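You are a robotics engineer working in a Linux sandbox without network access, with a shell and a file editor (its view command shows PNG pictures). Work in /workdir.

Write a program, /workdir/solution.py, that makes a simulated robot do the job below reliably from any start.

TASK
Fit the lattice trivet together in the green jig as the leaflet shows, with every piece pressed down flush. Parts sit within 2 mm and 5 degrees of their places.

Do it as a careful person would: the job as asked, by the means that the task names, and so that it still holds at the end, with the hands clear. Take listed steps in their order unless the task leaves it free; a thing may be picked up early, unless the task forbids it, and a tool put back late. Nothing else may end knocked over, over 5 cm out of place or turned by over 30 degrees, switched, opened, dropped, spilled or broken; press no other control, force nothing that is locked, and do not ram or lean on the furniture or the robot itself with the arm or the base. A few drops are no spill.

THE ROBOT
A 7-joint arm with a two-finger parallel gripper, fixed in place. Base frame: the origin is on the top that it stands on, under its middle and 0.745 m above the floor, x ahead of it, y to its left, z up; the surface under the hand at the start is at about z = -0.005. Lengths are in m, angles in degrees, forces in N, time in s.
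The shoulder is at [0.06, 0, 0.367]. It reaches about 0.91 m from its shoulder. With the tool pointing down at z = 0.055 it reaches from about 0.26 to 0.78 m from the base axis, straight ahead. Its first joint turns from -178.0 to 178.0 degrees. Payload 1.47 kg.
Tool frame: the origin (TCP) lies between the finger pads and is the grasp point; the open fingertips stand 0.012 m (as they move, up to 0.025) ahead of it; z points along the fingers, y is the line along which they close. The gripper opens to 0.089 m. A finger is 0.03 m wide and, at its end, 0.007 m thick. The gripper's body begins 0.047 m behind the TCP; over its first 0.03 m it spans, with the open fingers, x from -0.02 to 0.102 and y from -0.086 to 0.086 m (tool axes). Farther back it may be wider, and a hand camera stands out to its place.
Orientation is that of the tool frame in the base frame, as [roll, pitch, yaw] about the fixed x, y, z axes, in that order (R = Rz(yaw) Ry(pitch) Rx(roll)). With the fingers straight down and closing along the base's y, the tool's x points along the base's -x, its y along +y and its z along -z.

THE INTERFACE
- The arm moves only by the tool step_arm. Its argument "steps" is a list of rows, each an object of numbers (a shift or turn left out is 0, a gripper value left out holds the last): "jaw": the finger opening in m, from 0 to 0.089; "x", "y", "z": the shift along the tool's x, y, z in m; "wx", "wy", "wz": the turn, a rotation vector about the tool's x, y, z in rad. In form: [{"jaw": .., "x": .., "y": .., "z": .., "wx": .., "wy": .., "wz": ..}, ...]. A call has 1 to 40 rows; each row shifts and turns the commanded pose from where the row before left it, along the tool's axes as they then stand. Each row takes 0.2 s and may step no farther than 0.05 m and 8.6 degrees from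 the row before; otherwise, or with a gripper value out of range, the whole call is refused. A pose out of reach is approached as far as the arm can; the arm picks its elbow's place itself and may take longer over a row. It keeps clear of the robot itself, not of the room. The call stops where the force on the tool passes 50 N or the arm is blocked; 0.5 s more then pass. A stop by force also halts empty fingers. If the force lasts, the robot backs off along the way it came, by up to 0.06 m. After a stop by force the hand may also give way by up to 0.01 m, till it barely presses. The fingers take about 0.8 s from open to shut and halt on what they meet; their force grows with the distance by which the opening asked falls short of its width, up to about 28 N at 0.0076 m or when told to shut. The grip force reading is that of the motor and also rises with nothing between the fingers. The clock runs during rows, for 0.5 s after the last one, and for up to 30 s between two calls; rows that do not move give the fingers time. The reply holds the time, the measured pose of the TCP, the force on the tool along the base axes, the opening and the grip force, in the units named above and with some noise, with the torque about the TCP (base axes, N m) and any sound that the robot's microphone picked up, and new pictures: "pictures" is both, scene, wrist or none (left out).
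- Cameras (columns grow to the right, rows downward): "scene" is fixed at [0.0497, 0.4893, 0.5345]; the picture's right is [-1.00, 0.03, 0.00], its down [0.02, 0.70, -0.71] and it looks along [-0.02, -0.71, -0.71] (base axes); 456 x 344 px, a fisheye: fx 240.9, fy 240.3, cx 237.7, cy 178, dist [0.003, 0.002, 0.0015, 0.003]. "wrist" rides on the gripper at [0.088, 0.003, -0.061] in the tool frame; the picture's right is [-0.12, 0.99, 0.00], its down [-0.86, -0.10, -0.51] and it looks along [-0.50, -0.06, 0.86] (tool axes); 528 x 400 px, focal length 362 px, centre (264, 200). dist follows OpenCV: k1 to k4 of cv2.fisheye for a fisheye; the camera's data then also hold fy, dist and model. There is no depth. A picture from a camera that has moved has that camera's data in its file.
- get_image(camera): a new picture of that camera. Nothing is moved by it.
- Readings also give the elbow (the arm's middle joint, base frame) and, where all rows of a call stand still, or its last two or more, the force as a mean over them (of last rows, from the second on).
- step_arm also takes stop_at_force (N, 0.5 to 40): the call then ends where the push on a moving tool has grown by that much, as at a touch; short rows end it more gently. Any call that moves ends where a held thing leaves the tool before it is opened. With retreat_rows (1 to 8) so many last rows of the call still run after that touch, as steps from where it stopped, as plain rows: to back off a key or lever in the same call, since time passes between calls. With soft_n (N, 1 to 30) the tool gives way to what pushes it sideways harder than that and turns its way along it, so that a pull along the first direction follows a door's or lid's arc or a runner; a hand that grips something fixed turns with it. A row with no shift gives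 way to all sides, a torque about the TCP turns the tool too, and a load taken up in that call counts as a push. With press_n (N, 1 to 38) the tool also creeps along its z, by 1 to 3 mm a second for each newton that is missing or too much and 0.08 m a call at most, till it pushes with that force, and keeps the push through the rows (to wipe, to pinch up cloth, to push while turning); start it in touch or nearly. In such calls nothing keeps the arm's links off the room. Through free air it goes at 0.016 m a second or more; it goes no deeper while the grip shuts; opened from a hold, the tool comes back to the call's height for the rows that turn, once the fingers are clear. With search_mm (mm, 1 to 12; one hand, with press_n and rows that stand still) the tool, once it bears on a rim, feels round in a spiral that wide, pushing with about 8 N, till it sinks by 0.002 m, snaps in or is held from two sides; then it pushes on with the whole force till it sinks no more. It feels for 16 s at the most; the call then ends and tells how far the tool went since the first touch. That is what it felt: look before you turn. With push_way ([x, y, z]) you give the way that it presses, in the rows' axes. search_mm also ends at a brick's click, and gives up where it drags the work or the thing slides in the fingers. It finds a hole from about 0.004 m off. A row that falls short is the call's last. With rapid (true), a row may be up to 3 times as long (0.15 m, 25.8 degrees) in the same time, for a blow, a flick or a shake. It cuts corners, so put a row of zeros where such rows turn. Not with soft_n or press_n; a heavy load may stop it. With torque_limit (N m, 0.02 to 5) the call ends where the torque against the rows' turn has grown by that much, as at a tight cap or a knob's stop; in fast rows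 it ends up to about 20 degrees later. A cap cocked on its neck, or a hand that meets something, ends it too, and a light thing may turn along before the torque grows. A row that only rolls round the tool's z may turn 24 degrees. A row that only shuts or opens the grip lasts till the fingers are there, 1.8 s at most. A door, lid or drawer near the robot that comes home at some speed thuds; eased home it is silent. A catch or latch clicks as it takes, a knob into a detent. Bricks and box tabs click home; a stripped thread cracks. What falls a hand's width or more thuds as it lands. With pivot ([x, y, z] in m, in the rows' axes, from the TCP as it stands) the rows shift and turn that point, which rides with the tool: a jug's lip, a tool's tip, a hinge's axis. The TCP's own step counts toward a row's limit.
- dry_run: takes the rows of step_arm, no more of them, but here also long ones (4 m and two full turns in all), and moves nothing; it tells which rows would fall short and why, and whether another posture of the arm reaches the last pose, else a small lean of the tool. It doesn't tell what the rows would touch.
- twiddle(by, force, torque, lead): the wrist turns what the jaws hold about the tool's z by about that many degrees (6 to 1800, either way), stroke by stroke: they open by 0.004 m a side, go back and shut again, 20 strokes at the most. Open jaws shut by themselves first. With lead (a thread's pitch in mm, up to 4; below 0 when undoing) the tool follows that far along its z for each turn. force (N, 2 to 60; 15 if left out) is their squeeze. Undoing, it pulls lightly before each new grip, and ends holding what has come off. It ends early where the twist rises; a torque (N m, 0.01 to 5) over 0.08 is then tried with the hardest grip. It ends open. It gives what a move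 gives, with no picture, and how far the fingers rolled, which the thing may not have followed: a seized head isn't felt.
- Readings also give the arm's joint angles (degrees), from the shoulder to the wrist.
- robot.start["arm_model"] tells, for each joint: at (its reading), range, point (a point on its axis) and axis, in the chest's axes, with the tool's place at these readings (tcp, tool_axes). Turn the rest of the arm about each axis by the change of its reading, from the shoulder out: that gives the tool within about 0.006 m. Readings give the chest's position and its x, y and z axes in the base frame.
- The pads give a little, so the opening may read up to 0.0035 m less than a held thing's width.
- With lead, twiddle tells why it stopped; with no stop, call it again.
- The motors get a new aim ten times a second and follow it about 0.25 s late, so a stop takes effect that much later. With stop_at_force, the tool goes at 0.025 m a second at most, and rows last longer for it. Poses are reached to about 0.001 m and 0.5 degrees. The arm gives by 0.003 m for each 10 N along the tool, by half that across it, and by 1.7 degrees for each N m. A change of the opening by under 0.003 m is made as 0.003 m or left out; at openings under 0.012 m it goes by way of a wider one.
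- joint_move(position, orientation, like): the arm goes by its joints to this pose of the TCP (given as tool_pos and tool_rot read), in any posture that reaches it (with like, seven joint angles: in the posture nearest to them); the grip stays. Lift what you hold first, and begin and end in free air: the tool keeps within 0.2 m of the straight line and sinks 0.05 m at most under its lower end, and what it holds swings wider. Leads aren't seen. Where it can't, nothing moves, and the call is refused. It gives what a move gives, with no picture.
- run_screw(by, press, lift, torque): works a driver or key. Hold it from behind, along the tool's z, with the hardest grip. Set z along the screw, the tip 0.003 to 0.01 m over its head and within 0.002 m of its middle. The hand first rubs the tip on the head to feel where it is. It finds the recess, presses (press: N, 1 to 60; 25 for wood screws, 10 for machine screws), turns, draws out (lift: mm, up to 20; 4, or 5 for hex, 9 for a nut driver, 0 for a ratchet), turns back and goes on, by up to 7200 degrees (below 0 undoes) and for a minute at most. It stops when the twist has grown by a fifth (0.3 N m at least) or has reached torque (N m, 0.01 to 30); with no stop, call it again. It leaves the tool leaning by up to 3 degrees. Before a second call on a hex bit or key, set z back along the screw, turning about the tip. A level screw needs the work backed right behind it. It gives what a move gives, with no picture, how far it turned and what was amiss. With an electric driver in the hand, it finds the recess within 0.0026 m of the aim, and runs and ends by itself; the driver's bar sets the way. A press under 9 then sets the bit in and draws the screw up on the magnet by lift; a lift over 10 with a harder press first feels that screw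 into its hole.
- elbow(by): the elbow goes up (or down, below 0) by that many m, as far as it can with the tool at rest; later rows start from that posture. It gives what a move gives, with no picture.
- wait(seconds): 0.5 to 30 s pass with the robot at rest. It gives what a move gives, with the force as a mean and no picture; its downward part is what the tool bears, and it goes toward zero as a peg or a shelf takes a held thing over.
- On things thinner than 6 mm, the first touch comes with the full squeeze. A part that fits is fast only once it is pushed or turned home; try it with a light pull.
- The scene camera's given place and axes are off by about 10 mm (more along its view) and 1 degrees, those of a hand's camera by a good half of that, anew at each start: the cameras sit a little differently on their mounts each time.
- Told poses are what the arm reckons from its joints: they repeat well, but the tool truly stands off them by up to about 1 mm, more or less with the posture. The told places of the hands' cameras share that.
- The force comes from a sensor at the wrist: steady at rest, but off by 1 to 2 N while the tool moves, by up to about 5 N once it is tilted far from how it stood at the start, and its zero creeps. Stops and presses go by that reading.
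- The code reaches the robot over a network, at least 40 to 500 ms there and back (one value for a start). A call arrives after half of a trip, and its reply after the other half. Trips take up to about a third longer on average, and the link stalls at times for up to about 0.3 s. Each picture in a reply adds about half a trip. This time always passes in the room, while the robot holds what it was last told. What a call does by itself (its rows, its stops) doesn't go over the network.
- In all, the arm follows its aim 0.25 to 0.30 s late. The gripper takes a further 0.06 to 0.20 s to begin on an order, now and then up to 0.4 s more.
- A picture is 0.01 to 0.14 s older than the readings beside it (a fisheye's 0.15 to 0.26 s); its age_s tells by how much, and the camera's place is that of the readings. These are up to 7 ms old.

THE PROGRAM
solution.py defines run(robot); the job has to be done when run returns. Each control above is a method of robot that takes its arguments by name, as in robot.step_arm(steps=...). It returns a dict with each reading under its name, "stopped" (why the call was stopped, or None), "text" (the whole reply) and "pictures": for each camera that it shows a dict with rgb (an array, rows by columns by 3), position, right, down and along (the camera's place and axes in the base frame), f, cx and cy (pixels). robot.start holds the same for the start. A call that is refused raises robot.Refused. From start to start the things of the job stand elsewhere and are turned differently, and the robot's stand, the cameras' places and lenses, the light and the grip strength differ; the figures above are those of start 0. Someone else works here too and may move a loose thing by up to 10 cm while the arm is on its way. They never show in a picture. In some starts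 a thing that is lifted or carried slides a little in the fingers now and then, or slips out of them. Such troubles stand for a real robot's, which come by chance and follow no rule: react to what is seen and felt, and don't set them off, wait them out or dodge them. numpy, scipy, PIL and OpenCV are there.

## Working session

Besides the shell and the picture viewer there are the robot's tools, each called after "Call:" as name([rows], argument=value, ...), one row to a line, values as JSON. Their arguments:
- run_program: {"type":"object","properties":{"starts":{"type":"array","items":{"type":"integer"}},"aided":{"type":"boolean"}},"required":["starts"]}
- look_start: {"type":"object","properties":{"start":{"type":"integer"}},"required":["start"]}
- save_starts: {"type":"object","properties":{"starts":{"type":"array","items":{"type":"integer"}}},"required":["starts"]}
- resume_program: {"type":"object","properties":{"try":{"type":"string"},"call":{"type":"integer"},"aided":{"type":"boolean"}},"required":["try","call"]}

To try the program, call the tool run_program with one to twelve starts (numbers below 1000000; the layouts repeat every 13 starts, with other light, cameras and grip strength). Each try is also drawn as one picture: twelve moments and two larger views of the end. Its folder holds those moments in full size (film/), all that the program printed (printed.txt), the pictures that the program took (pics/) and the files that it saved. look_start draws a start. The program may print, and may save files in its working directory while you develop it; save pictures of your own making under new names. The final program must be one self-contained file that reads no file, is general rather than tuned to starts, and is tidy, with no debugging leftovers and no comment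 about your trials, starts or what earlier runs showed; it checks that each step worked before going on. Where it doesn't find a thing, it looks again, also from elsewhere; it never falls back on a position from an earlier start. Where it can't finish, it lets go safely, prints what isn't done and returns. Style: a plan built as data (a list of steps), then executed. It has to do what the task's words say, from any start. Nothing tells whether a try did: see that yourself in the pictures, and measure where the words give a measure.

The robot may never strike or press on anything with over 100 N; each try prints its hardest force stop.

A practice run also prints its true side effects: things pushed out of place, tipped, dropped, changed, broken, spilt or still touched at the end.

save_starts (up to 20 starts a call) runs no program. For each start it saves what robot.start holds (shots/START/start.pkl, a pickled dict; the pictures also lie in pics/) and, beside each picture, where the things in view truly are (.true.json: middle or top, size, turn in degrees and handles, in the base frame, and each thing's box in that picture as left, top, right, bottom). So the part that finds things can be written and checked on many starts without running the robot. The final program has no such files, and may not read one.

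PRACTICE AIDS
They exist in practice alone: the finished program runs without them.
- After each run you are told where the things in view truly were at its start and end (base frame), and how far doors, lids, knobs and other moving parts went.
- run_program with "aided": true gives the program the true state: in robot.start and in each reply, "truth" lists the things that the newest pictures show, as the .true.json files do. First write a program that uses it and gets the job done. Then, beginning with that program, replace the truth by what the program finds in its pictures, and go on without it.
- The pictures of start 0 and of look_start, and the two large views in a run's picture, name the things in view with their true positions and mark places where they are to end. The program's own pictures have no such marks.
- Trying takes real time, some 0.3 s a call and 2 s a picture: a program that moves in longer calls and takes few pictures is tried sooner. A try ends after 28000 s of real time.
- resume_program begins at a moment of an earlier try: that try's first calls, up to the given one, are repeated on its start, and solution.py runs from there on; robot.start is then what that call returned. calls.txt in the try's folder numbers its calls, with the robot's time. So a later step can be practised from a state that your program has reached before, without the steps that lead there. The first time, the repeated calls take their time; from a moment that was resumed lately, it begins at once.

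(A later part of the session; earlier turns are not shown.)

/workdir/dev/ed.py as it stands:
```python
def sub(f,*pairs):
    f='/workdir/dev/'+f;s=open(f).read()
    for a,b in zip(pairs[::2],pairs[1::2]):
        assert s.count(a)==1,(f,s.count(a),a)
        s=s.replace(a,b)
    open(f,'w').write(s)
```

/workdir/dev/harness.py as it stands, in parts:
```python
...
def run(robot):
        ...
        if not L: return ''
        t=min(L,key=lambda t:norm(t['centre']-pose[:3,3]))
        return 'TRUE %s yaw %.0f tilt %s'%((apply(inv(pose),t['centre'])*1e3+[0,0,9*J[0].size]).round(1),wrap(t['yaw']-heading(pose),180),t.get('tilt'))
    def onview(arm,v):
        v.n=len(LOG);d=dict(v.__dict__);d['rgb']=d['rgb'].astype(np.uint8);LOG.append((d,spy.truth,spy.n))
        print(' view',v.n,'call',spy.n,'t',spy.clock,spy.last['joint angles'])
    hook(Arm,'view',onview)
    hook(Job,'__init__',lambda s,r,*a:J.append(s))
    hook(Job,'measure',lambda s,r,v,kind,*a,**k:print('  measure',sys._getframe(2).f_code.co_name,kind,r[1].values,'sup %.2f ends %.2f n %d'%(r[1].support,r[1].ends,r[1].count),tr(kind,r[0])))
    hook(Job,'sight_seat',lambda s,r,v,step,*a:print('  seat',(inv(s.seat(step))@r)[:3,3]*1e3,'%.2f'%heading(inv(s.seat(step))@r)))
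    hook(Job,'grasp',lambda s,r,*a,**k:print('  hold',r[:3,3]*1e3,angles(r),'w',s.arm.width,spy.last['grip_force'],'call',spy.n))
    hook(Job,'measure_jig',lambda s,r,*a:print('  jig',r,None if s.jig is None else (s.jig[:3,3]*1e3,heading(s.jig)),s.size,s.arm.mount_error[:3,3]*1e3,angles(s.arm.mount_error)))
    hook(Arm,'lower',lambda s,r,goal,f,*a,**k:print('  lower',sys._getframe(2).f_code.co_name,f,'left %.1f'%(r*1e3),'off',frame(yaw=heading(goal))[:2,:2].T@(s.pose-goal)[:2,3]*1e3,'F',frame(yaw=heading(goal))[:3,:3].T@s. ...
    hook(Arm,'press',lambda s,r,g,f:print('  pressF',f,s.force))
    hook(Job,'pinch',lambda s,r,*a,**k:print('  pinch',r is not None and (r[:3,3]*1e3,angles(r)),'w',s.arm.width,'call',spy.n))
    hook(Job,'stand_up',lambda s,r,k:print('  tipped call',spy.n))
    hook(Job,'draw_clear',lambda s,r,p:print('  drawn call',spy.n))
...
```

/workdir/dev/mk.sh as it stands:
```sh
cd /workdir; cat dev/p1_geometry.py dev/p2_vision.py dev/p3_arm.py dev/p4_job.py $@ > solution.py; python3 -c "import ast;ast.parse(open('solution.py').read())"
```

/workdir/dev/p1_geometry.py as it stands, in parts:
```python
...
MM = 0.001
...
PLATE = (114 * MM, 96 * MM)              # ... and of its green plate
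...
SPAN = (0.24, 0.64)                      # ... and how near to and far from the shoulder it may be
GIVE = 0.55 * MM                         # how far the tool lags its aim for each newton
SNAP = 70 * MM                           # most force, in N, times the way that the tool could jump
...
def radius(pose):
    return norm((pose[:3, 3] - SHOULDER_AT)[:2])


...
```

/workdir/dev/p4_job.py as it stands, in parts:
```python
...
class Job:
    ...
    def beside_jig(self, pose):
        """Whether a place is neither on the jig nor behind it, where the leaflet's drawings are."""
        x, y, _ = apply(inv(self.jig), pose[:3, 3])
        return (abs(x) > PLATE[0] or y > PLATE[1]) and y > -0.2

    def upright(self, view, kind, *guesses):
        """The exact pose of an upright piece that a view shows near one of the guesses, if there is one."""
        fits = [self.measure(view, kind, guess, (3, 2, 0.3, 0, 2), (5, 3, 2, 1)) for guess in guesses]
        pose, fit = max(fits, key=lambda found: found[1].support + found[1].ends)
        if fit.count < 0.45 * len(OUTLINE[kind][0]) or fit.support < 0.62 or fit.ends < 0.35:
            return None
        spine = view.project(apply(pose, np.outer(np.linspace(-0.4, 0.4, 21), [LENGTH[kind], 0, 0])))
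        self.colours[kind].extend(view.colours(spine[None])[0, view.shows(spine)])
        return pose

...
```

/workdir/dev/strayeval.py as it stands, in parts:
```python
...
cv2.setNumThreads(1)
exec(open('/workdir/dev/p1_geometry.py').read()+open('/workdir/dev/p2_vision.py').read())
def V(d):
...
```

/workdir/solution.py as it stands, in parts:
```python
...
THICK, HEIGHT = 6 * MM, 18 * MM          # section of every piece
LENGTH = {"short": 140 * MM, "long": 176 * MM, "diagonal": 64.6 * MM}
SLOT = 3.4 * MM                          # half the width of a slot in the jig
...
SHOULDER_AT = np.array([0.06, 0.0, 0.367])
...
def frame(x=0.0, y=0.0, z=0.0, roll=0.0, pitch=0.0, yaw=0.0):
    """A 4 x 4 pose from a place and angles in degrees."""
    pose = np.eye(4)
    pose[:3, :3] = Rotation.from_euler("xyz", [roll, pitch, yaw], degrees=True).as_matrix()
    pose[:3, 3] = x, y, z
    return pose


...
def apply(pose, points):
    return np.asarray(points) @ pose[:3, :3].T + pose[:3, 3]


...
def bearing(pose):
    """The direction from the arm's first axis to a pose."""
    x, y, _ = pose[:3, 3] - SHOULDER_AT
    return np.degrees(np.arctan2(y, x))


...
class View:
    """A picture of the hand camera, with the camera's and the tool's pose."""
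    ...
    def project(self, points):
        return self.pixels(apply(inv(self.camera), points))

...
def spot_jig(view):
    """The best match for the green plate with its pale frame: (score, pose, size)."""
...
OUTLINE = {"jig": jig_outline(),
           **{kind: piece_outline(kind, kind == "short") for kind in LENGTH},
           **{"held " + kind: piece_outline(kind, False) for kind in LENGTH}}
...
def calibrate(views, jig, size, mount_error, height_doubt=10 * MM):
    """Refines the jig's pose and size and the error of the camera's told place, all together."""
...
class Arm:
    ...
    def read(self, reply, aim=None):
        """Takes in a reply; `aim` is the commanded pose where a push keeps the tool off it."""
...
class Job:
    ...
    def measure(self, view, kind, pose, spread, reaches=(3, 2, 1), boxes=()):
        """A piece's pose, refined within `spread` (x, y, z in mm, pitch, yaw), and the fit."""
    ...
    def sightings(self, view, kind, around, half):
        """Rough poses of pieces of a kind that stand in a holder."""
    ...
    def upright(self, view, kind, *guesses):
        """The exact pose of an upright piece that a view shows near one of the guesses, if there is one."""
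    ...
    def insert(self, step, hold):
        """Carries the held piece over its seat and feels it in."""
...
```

View /tmp/s5208.png

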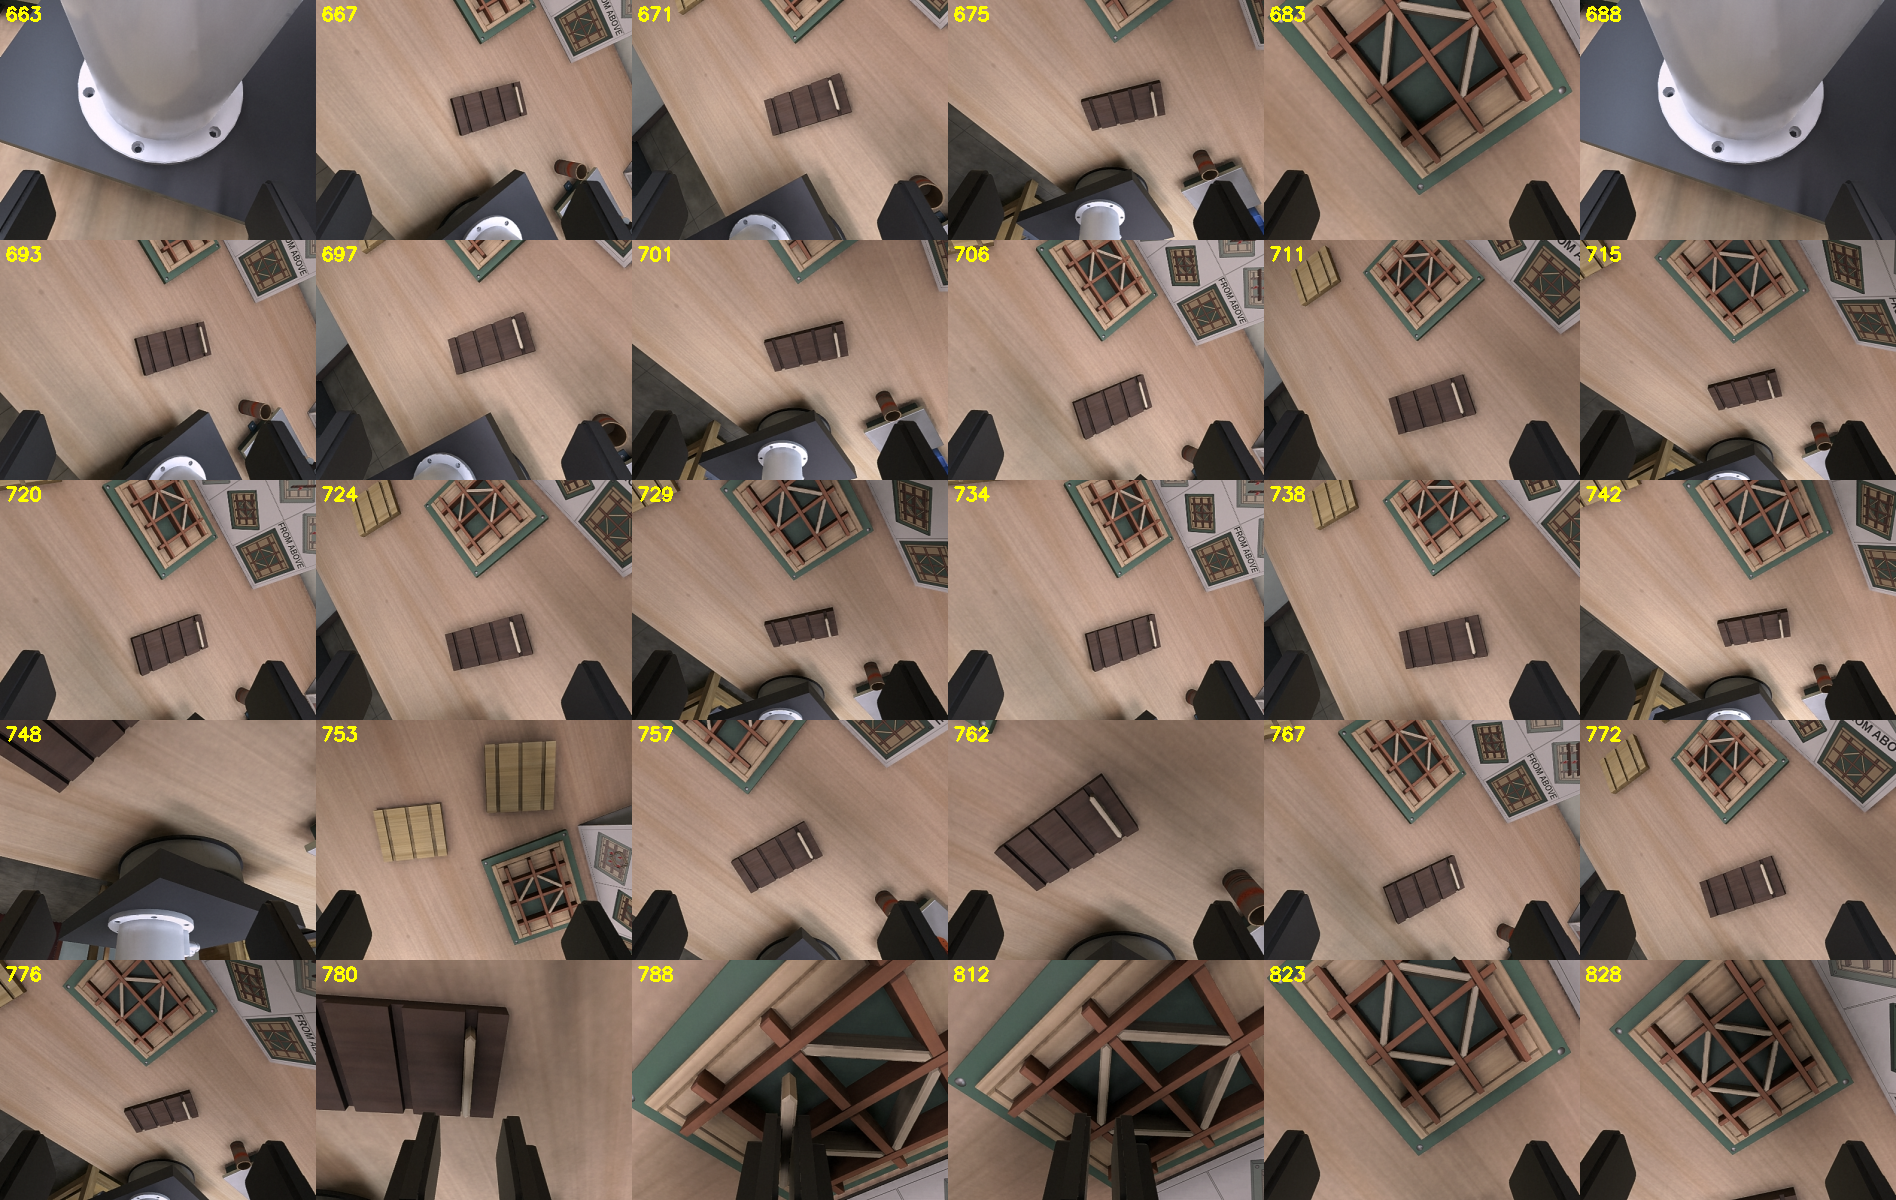

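```bash
cd /workdir && cat > dev/y1.py <<'E'
import sys,glob,json,cv2,numpy as np
sys.path.insert(0,'/workdir')
import solution as S
from solution import *
def load(f):
    c=json.load(open(f[:-3]+'json'));c['rgb']=cv2.imread(f)[...,::-1].copy();return c
R='runs/080_start5208'
p=sorted(glob.glob(R+'/pics/*wrist*.png'))
print(open(R+'/calls.txt').read()[:300])
j=Job.__new__(Job);j.size=0.985;j.jig=frame(.519,-.3085,.016-.009,yaw=7);j.colours={k:[] for k in LENGTH}
mount=np.eye(4);mount[:3]=np.transpose([[-0.12,.99,0],[-.86,-.1,-.51],[-.5,-.06,.86],[.088,.003,-.061]])
T=[]
for f in p:
    n=int(f.split('/')[-1][:3])
    if not 610<n<665 and n not in(688,748,762):continue
    v=View(load(f),.088,mount,np.eye(4));e=v.camera[:3,3];d=v.camera[:3,:3]@[0,-.1,1];t=e+d*(.023-e[2])/d[2]
    dist=norm(t-e);im=cv2.imread(f)
    for pose in j.sightings(v,'diagonal',frame(*t),.22 if dist<.3 else .36):
        q,fit=j.measure(v,'diagonal',pose,(3,2,.3,0,2),(5,3,2,1))
        ok=j.upright(v,'diagonal',pose) is not None
        print(n,'dist %.2f'%dist,q[:2,3].round(3),'sup %.2f ends %.2f n %d'%(fit.support,fit.ends,fit.count),ok)
        a,b=v.project(apply(q,[[-.032,0,0],[.032,0,0]])).astype(int);cv2.line(im,tuple(map(int,a)),tuple(map(int,b)),(0,255,0) if ok else (0,0,255),1)
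    cv2.putText(im,str(n),(5,20),0,0.6,(0,255,255),2);T.append(cv2.resize(im,(440,333)))
while len(T)%4:T.append(T[0]*0)
cv2.imwrite('/tmp/s5208b.png',np.vstack([np.hstack(T[i:i+4]) for i in range(0,len(T),4)]))
E
python3 dev/y1.py
```

```text
1 1.4 s step_arm
2 2.8 s step_arm
3 6.1 s joint_move
4 6.9 s step_arm
5 7.0 s get_image
6 9.9 s step_arm
7 12.0 s joint_move
8 13.6 s step_arm
9 14.4 s step_arm
10 14.5 s get_image
11 17.6 s step_arm
12 19.3 s joint_move
13 20.1 s step_arm
14 20.1 s get_image
15 21.8 s step_arm
16 23.2 s joint_move

638 dist 0.28 [ 0.248 -0.24 ] sup 0.89 ends 0.50 n 76 True
642 dist 0.49 [ 0.282 -0.097] sup 0.45 ends 0.25 n 76 False
642 dist 0.49 [ 0.243 -0.24 ] sup 1.00 ends 1.00 n 76 True
647 dist 0.49 [ 0.244 -0.241] sup 1.00 ends 1.00 n 76 True
651 dist 0.49 [ 0.243 -0.24 ] sup 1.00 ends 1.00 n 76 True
651 dist 0.49 [-0.054  0.152] sup 0.30 ends 0.31 n 76 False
663 dist 0.28 [ 0.043 -0.108] sup 0.34 ends 0.44 n 76 False
688 dist 0.28 [ 0.044 -0.108] sup 0.32 ends 0.38 n 76 False
762 dist 0.28 [ 0.248 -0.239] sup 0.89 ends 0.50 n 76 True
```

View /tmp/s5208b.png

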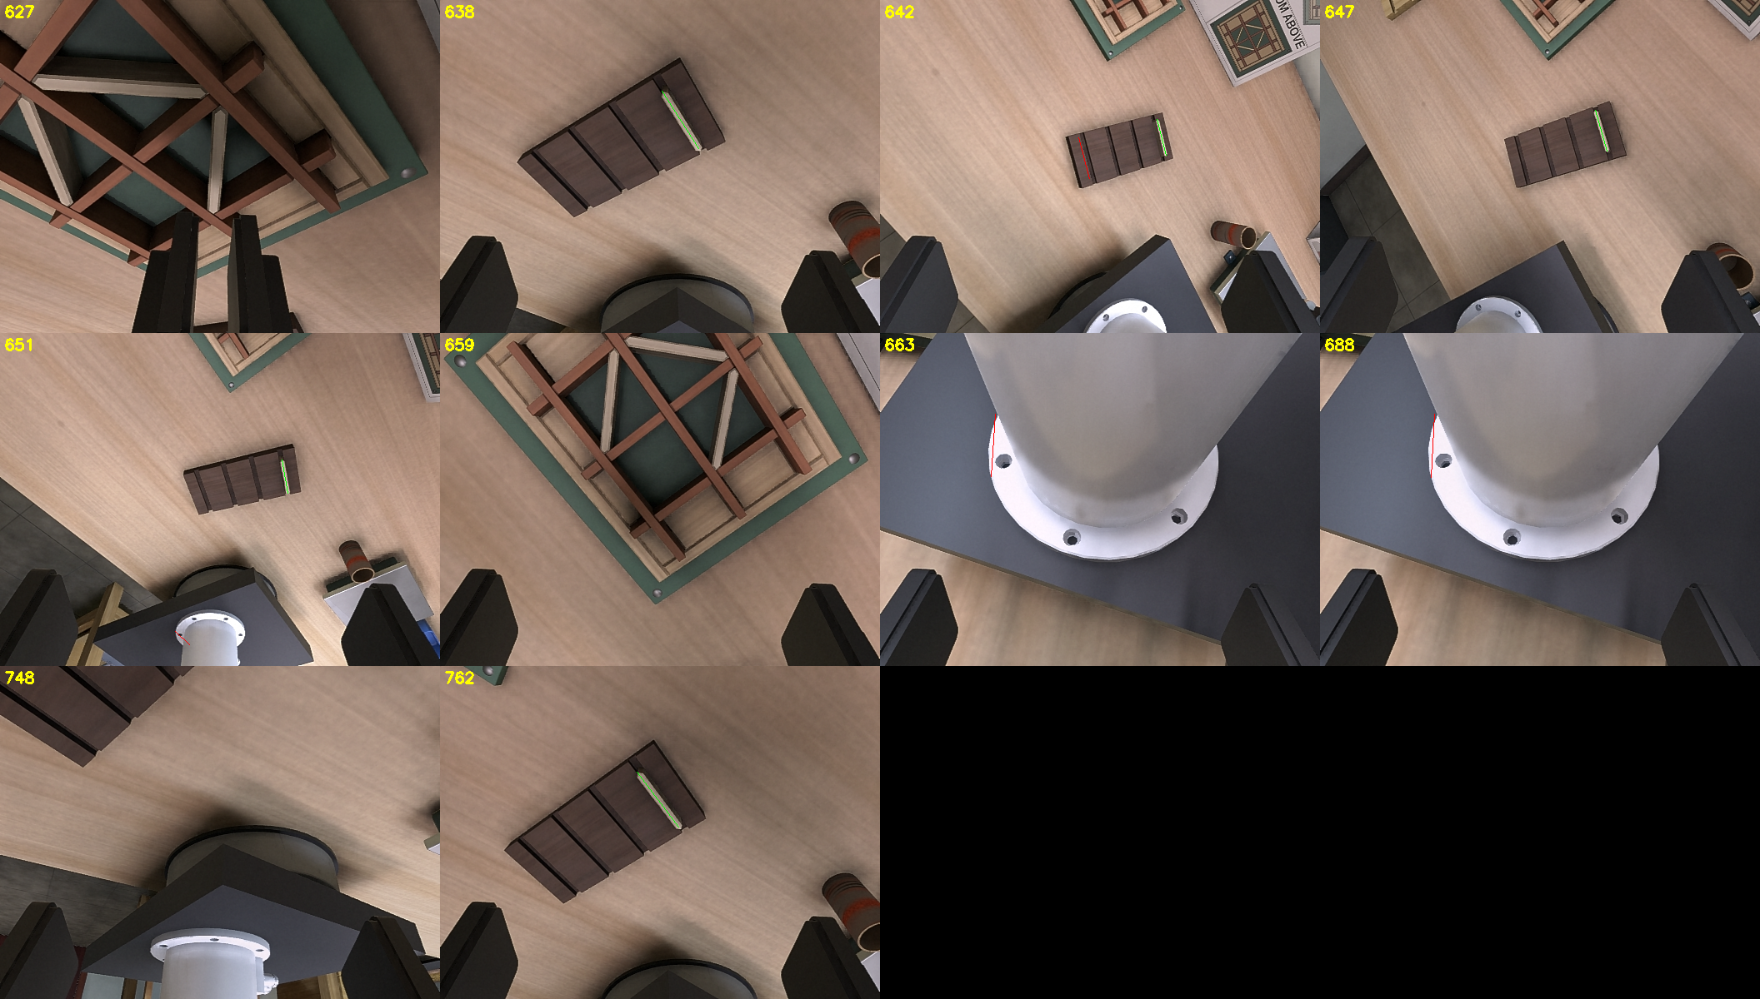

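```bash
cd /workdir && cat > dev/y2.py <<'E'
import sys,glob,json,cv2,numpy as np
sys.path.insert(0,'/workdir')
from solution import *
def load(f):
    c=json.load(open(f[:-3]+'json'));c['rgb']=cv2.imread(f)[...,::-1].copy();return c
R='runs/080_start5208'
p=sorted(glob.glob(R+'/pics/*wrist*.png'))
mount=np.eye(4);mount[:3]=np.transpose([[-0.12,.99,0],[-.86,-.1,-.51],[-.5,-.06,.86],[.088,.003,-.061]])
print([f[-13:-10] for f in p[:10]])
V=[View(load(f),.088,mount,np.eye(4)) for f in p[:10]]
print([round(float(spot_jig(v)[0]),2) for v in V[:5]])
k=next(i for i in range(1,5) if spot_jig(V[i])[0]>.6)+1
_,jig,size=spot_jig(V[k]);err=np.eye(4)
for m in range(1,6): jig,size,err,sup=calibrate(V[k:k+m],jig,size,err)
print(jig[:3,3],size,sup)
j=Job.__new__(Job);j.size=size;j.jig=jig if apply(inv(jig), SHOULDER_AT)[1] > 0 else jig @ frame(yaw=180);j.colours={k:[] for k in LENGTH}
lev=jig[2,3]+.016*size
def target(v):
    e=v.camera[:3,3];d=v.camera[:3,:3]@[0,-.1,1];return e+d*(lev-e[2])/d[2]
W={n:View(load(f'{R}/pics/{n}_wrist.png'),.088,mount,err) for n in(638,663,688,748,762)}
for n,v in W.items():
    t=target(v);print(n,'target',t.round(3))
    for pose in j.sightings(v,'diagonal',frame(*t),.22):
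        q,fit=j.measure(v,'diagonal',pose,(3,2,.3,0,2),(5,3,2,1))
        print('   ',q[:2,3].round(3),v.project(q[:3,3]).round(),'sup %.2f ends %.2f n %d'%(fit.support,fit.ends,fit.count))
im=cv2.imread(f'{R}/pics/638_wrist.png');cv2.circle(im,tuple(map(int,W[638].project(target(W[663])))),4,(0,0,255),1)
cv2.imwrite('/tmp/s5208c.png',cv2.resize(im,None,fx=2,fy=2))
E
python3 dev/y2.py
```

```text
['000', '006', '012', '017', '022', '027', '032', '044', '051', '057']
[0.59, 0.74, 0.85, 0.78, 0.78]
[ 0.51895919 -0.30873857  0.00711401] 0.978353430469087 0.9992800575953924
638 target [ 0.251 -0.221  0.023]
    [ 0.245 -0.242] [291. 148.] sup 1.00 ends 1.00 n 76
    [ 0.032 -0.008] [270. 396.] sup 0.64 ends 1.00 n 36
663 target [ 0.032 -0.008  0.023]
    [ 0.04 -0.1 ] [136. 134.] sup 0.33 ends 0.31 n 76
688 target [ 0.033 -0.008  0.023]
    [ 0.041 -0.1  ] [135. 134.] sup 0.29 ends 0.25 n 76
748 target [ 0.139 -0.125  0.023]
762 target [ 0.246 -0.243  0.023]
    [ 0.245 -0.242] [264. 164.] sup 1.00 ends 1.00 n 76
```

View /tmp/s5208c.png

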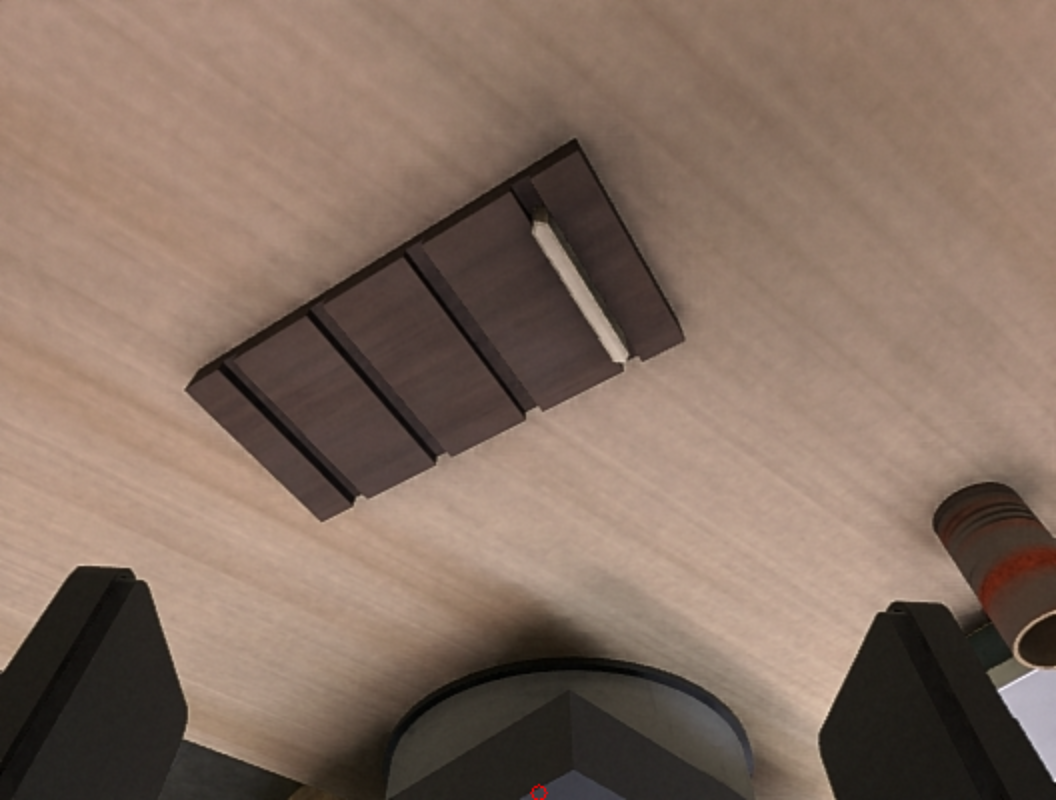

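```bash
cd /workdir && nproc && cat > dev/y3.py <<'E'
import os;os.environ['OMP_NUM_THREADS']='1';os.environ['OPENBLAS_NUM_THREADS']='1'
import sys,glob,json,cv2,pickle,numpy as np
cv2.setNumThreads(1)
sys.path.insert(0,'/workdir')
from solution import *
from multiprocessing import Pool
def load(f):
    c=json.load(open(f[:-3]+'json'));c['rgb']=cv2.imread(f)[...,::-1].copy();return c
mount=np.eye(4);mount[:3]=np.transpose([[0,1,0],[-.86,0,-.51],[-.51,0,.86],[.088,.0,-.061]])
def one(R):
    p=sorted(glob.glob(R+'/pics/*wrist*.png'))
    V=[View(load(f),.088,mount,np.eye(4)) for f in p[:13]]
    k=next(i for i in range(1,8) if spot_jig(V[i])[0]>.6)+1
    _,jig,size=spot_jig(V[k]);err=np.eye(4)
    for m in range(1,6): jig,size,err,sup=calibrate(V[k:k+m],jig,size,err)
    j=Job.__new__(Job);j.size=size;j.jig=jig if apply(inv(jig), SHOULDER_AT)[1] > 0 else jig @ frame(yaw=180);j.colours={k:[] for k in LENGTH}
    lev=jig[2,3]+.016*size;out=[]
    for f in p[k+5:]:
        v=View(load(f),.088,mount,err)
        e=v.camera[:3,3];d=v.camera[:3,:3]@[0,-.1,1];s=(lev-e[2])/d[2];t=e+d*s
        close=abs(s-.26)<.004;wide=abs(s-.433)<.008
        if not(close or wide) or norm((t-jig[:3,3])[:2])<.1:continue
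        x=apply(inv(j.jig),t)[0]
        for kind in (('diagonal',) if x<0 else ('short','long')) if close else LENGTH:
            for rank,pose in enumerate(j.sightings(v,kind,frame(*t),.22 if close else .36)):
                q,fit=j.measure(v,kind,pose,(3,2,.3,0,2),(5,3,2,1))
                ahead=apply(frame(yaw=-bearing(jig)),q[:3,3]-SHOULDER_AT)[0]
                L=LENGTH[kind]*size/2
                out.append(dict(f=f,close=close,kind=kind,rank=rank,xy=q[:2,3],sup=fit.support,ends=fit.ends,vis=fit.count/len(OUTLINE[kind][0]),ahead=ahead,off=norm((q[:3,3]-t)[:2]),px=v.project(apply(q,[[-L,0,0],[L,0,0]]))))
    print(R,round(sup,2),len(out),flush=True)
    return out
if __name__=='__main__':
    with Pool(os.cpu_count()) as P: D=sum(P.map(one,sorted(glob.glob('runs/079_*')+glob.glob('runs/080_*')),1),[])
    pickle.dump(D,open('/tmp/y3.pkl','wb'))
E
timeout 560 python3 dev/y3.py | tr '\n' ';'
```

```text
2
runs/079_start3900 1.0 58;runs/079_start3901 1.0 57;runs/079_start3902 1.0 48;runs/079_start3903 0.99 53;runs/079_start3905 0.99 50;runs/079_start3904 0.99 52;runs/079_start3906 1.0 60;runs/079_start3907 1.0 42;runs/079_start3908 0.99 49;runs/079_start3909 1.0 45;runs/079_start3910 0.99 53;runs/079_start3911 1.0 47;runs/080_start3912 1.0 43;runs/080_start5200 0.99 63;runs/080_start5201 1.0 37;runs/080_start5202 1.0 41;runs/080_start5203 1.0 49;runs/080_start5204 0.99 50;runs/080_start5205 0.99 47;runs/080_start5206 0.99 66;runs/080_start5207 1.0 46;runs/080_start5208 1.0 50;runs/080_start5210 1.0 53;runs/080_start5212 1.0 50;
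```

```bash
cd /workdir && cat > dev/y4.py <<'E'
import pickle,numpy as np,cv2
D=pickle.load(open('/tmp/y3.pkl','rb'))
C=[d for d in D if d['close']]
ok=lambda d:d['vis']>=.45 and d['sup']>=.62 and d['ends']>=.35
A=sorted([d for d in C if ok(d)],key=lambda d:d['sup']*d['vis'])
B=sorted([d for d in C if not ok(d)],key=lambda d:-d['sup']*d['vis'])
print(len(A),len(B))
T=[]
for tag,L in(('acc',A[:12]),('rej',B[:12])):
    for d in L:
        s='%s %s %s %s s%.2f e%.2f v%.2f a%.2f'%(tag,d['f'][14:18],d['f'][-13:-10],d['kind'][:4],d['sup'],d['ends'],d['vis'],d['ahead']);print(s)
        im=cv2.imread(d['f'])
        for q in d['px']:cv2.circle(im,tuple(map(int,q)),7,(0,255,0) if tag=='acc' else (0,0,255),2)
        im=cv2.resize(im,(316,240),interpolation=cv2.INTER_AREA);cv2.putText(im,s,(2,12),0,.38,(0,255,255),1);T.append(im)
cv2.imwrite('/tmp/y4.png',np.vstack([np.hstack(T[i:i+6]) for i in range(0,24,6)]))
print('ahead of accepted',np.sort([d['ahead'] for d in A])[:6].round(3))
print('wide leads near robot',[(d['f'][14:18],d['kind'],d['rank'],round(d['ahead'],2)) for d in D if not d['close'] and d['ahead']<.18])
E
python3 dev/y4.py
```

```text
696 61
acc 5208 638 diag s0.64 e1.00 v0.47 a-0.02
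acc 3903 049 long s0.62 e0.50 v1.00 a0.47
acc 3904 123 long s0.62 e0.50 v1.00 a0.61
acc 3904 184 long s0.65 e1.00 v0.96 a0.69
acc 5201 175 long s0.62 e0.50 v1.00 a0.55
acc 3908 124 long s0.63 e0.50 v1.00 a0.59
acc 5204 052 long s0.63 e0.50 v1.00 a0.57
acc 5205 115 long s0.63 e0.50 v1.00 a0.55
acc 3909 220 long s0.64 e0.50 v1.00 a0.55
acc 5201 047 long s0.64 e0.50 v1.00 a0.50
acc 3900 190 long s0.67 e0.80 v0.97 a0.65
acc 3909 051 long s0.65 e0.50 v1.00 a0.57
rej 5206 261 long s0.83 e0.00 v0.93 a0.81
rej 5212 176 long s0.72 e0.25 v1.00 a0.58
rej 3909 404 shor s0.71 e0.00 v1.00 a0.75
rej 5200 180 shor s0.75 e0.04 v0.95 a0.72
rej 3909 471 shor s0.70 e0.00 v1.00 a0.78
rej 5200 119 shor s0.73 e0.00 v0.92 a0.71
rej 5203 272 shor s0.67 e0.09 v1.00 a0.78
rej 3909 404 shor s0.64 e0.00 v1.00 a0.78
rej 5203 338 shor s0.62 e0.03 v1.00 a0.78
rej 3903 049 long s0.61 e0.50 v1.00 a0.49
rej 5210 056 long s0.61 e0.50 v1.00 a0.56
rej 3904 184 shor s0.67 e0.14 v0.91 a0.71
ahead of accepted [-0.019  0.242  0.242  0.243  0.243  0.244]
wide leads near robot [('3900', 'diagonal', 4, np.float64(0.02)), ('3904', 'diagonal', 4, np.float64(-0.02)), ('3905', 'diagonal', 4, np.float64(0.03)), ('3909', 'diagonal', 4, np.float64(0.11)), ('3912', 'diagonal', 4, np.float64(-0.03)), ('3912', 'diagonal', 5, np.float64(-0.03)), ('5200', 'diagonal', 4, np.float64(0.03)), ('5204', 'diagonal', 4, np.float64(-0.03)), ('5205', 'diagonal', 4, np.float64(0.02))]
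```

View /tmp/y4.png

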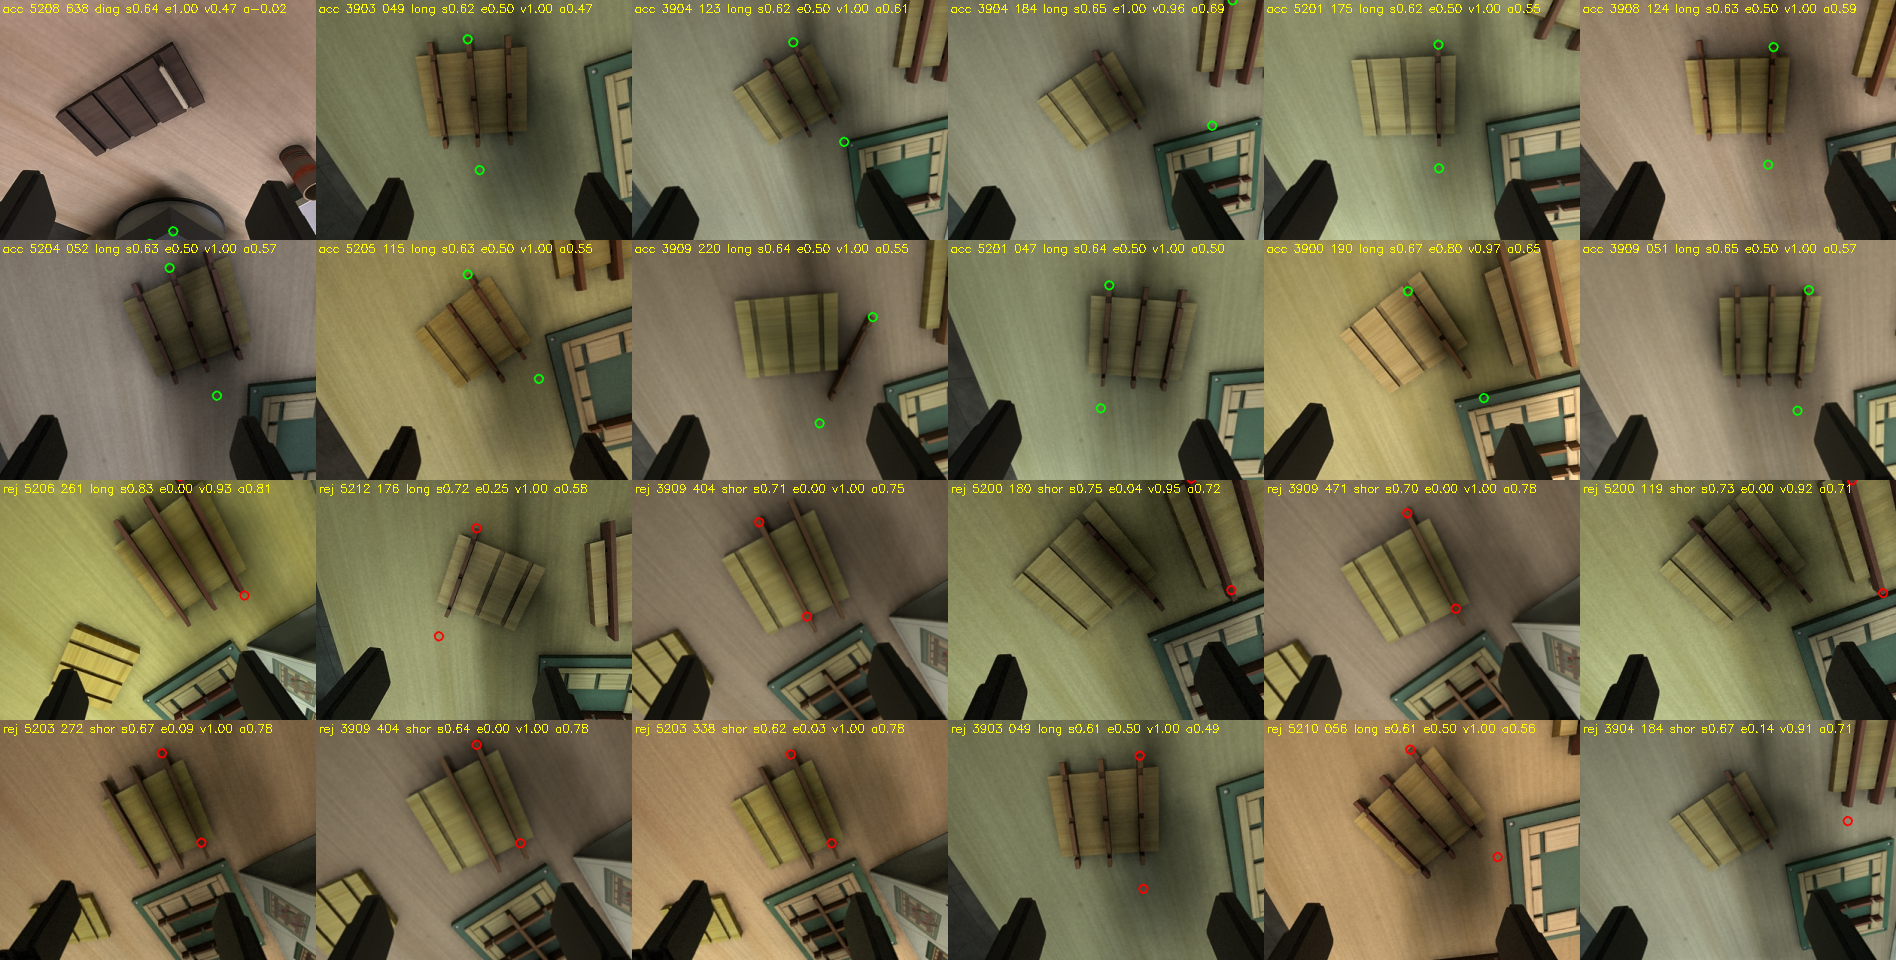

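```bash
cd /workdir && python3 - <<'E'
s=open('dev/y4.py').read()
s=s.replace("ok=lambda","""best={}
for d in C:
    sc=d['sup']*d['vis']+d['ends']-8*d['off']
    if sc>best.get(d['f'],(-9,))[0]:best[d['f']]=(sc,d['kind'])
C=[d for d in C if d['kind']==best[d['f']][1]]
ok=lambda""")
s=s.replace("cv2.imwrite","T+=[T[0]*0]*24\ncv2.imwrite")
s+="\nprint('off',np.sort([d['off'] for d in A])[-6:].round(3))"
open('dev/y5.py','w').write(s)
E
python3 dev/y5.py | grep -v wide
```

```text
582 30
acc 5208 638 diag s0.64 e1.00 v0.47 a-0.02
acc 3909 181 shor s0.65 e0.72 v1.00 a0.57
acc 5200 053 long s0.67 e0.50 v1.00 a0.58
acc 3910 049 shor s0.69 e0.75 v1.00 a0.53
acc 3903 115 shor s0.71 e0.62 v1.00 a0.51
acc 5200 053 long s0.83 e1.00 v0.85 a0.64
acc 3909 051 shor s0.72 e0.88 v1.00 a0.57
acc 5200 053 long s0.90 e1.00 v0.81 a0.67
acc 5201 113 shor s0.73 e0.66 v1.00 a0.57
acc 3906 251 long s0.79 e1.00 v0.93 a0.81
acc 5201 261 long s0.73 e1.00 v1.00 a0.79
acc 3903 049 shor s0.74 e0.62 v1.00 a0.51
rej 5206 261 long s0.83 e0.00 v0.93 a0.81
rej 5200 180 shor s0.75 e0.04 v0.95 a0.72
rej 5200 119 shor s0.73 e0.00 v0.92 a0.71
rej 3904 184 shor s0.67 e0.14 v0.91 a0.71
rej 3904 123 shor s0.58 e0.00 v0.95 a0.70
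rej 5204 178 shor s0.77 e0.20 v0.62 a0.73
rej 5201 572 diag s0.47 e0.38 v1.00 a-0.02
rej 3906 602 diag s0.46 e0.69 v1.00 a0.08
rej 5204 555 diag s0.45 e0.25 v1.00 a0.08
rej 5200 264 long s0.44 e0.88 v1.00 a0.68
rej 3906 190 shor s0.75 e0.20 v0.58 a0.73
rej 5206 195 shor s0.75 e0.20 v0.58 a0.73
ahead of accepted [-0.019  0.242  0.242  0.243  0.243  0.244]
off [0.137 0.137 0.137 0.139 0.141 0.305]
```

View /tmp/y4.png

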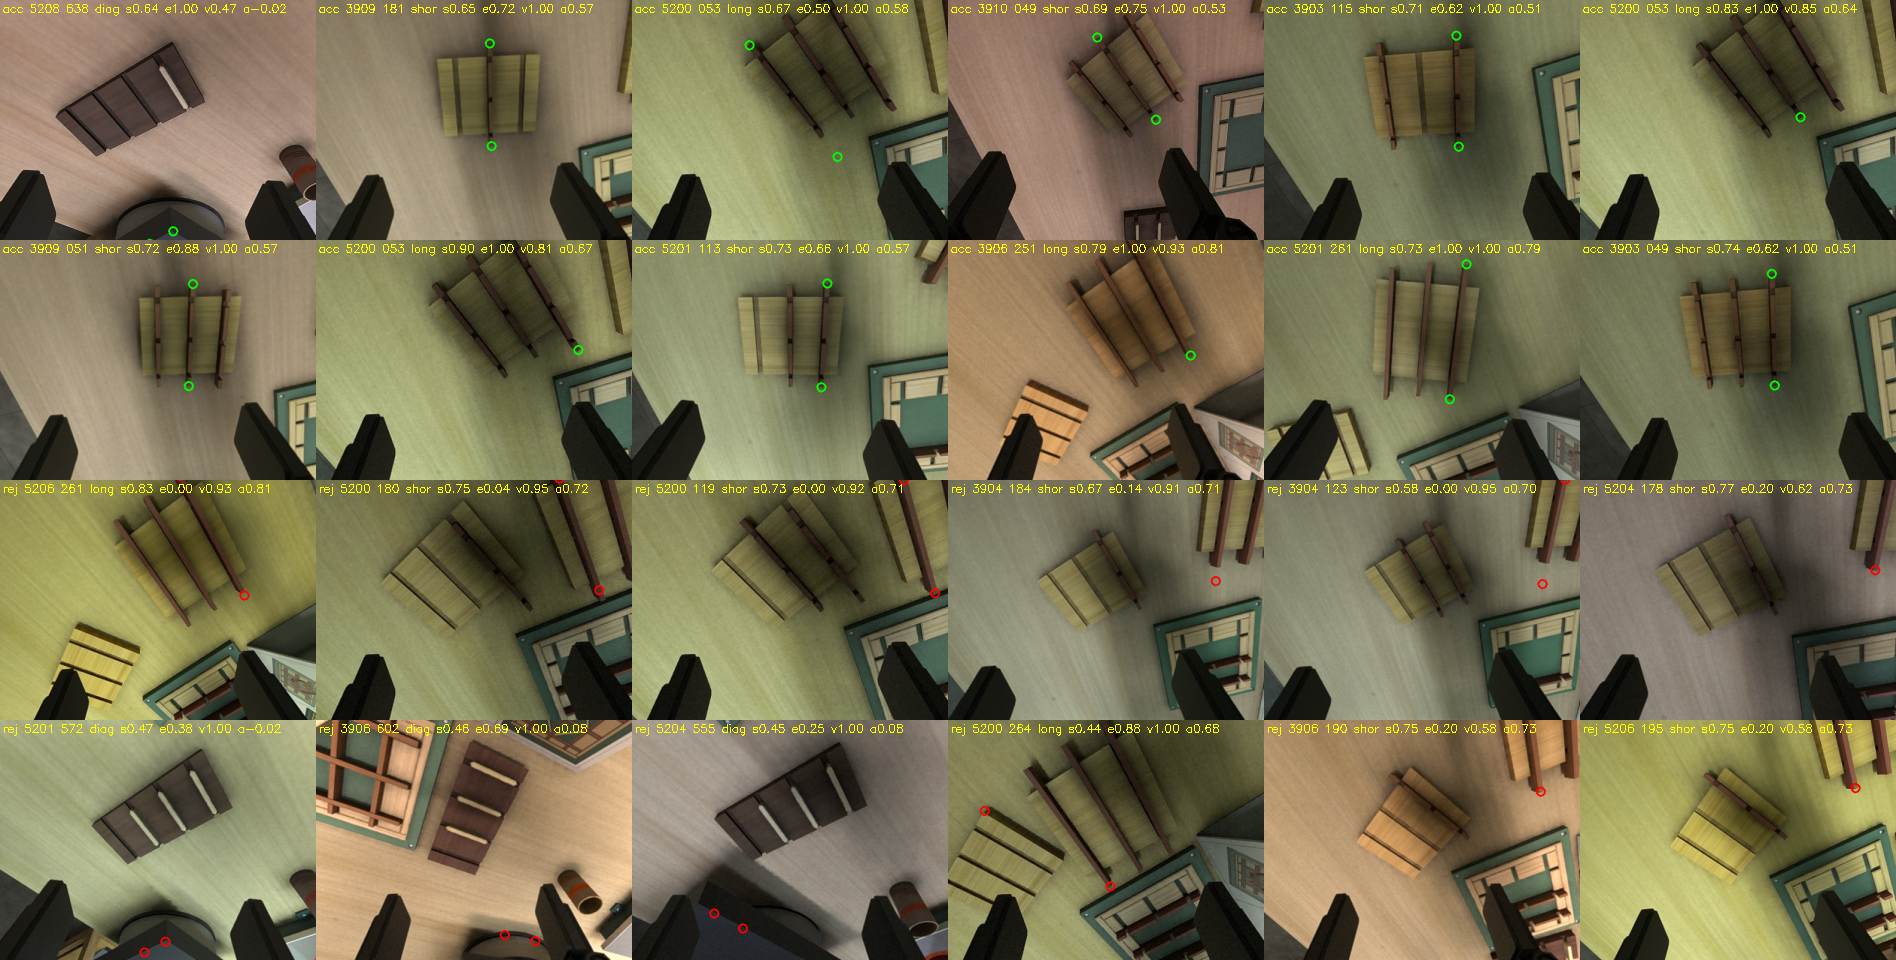

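```bash
cd /workdir && python3 - <<'E'
exec(open('/workdir/dev/ed.py').read())
sub('p1_geometry.py','GIVE = 0.55 * MM ','STAND = 0.15                             # how far ahead of the shoulder its stand may hide the table\nGIVE = 0.55 * MM ')
sub('p4_job.py','''        """Whether a place is neither on the jig nor behind it, where the leaflet's drawings are."""
        x, y, _ = apply(inv(self.jig), pose[:3, 3])
        return (abs(x) > PLATE[0] or y > PLATE[1]) and y > -0.2
''','''        """Whether a place is clear of the jig, of the leaflet's drawings behind it and of the robot's stand."""
        x, y, _ = apply(inv(self.jig), pose[:3, 3])
        ahead = radius(pose) * np.cos(np.radians(bearing(pose) - bearing(self.jig)))
        return (abs(x) > PLATE[0] or y > PLATE[1]) and y > -0.2 and ahead > STAND
''')
sub('p4_job.py','fit.count < 0.45 * len','fit.count < 0.65 * len')
E
sh dev/mk.sh && diff solution.py runs/080_start5208/solution.py
```

```text
39d38
< STAND = 0.15                             # how far ahead of the shoulder its stand may hide the table
697c696
<         """Whether a place is clear of the jig, of the leaflet's drawings behind it and of the robot's stand."""
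---
>         """Whether a place is neither on the jig nor behind it, where the leaflet's drawings are."""
699,700c698
<         ahead = radius(pose) * np.cos(np.radians(bearing(pose) - bearing(self.jig)))
<         return (abs(x) > PLATE[0] or y > PLATE[1]) and y > -0.2 and ahead > STAND
---
>         return (abs(x) > PLATE[0] or y > PLATE[1]) and y > -0.2
706c704
<         if fit.count < 0.65 * len(OUTLINE[kind][0]) or fit.support < 0.62 or fit.ends < 0.35:
---
>         if fit.count < 0.45 * len(OUTLINE[kind][0]) or fit.support < 0.62 or fit.ends < 0.35:
```

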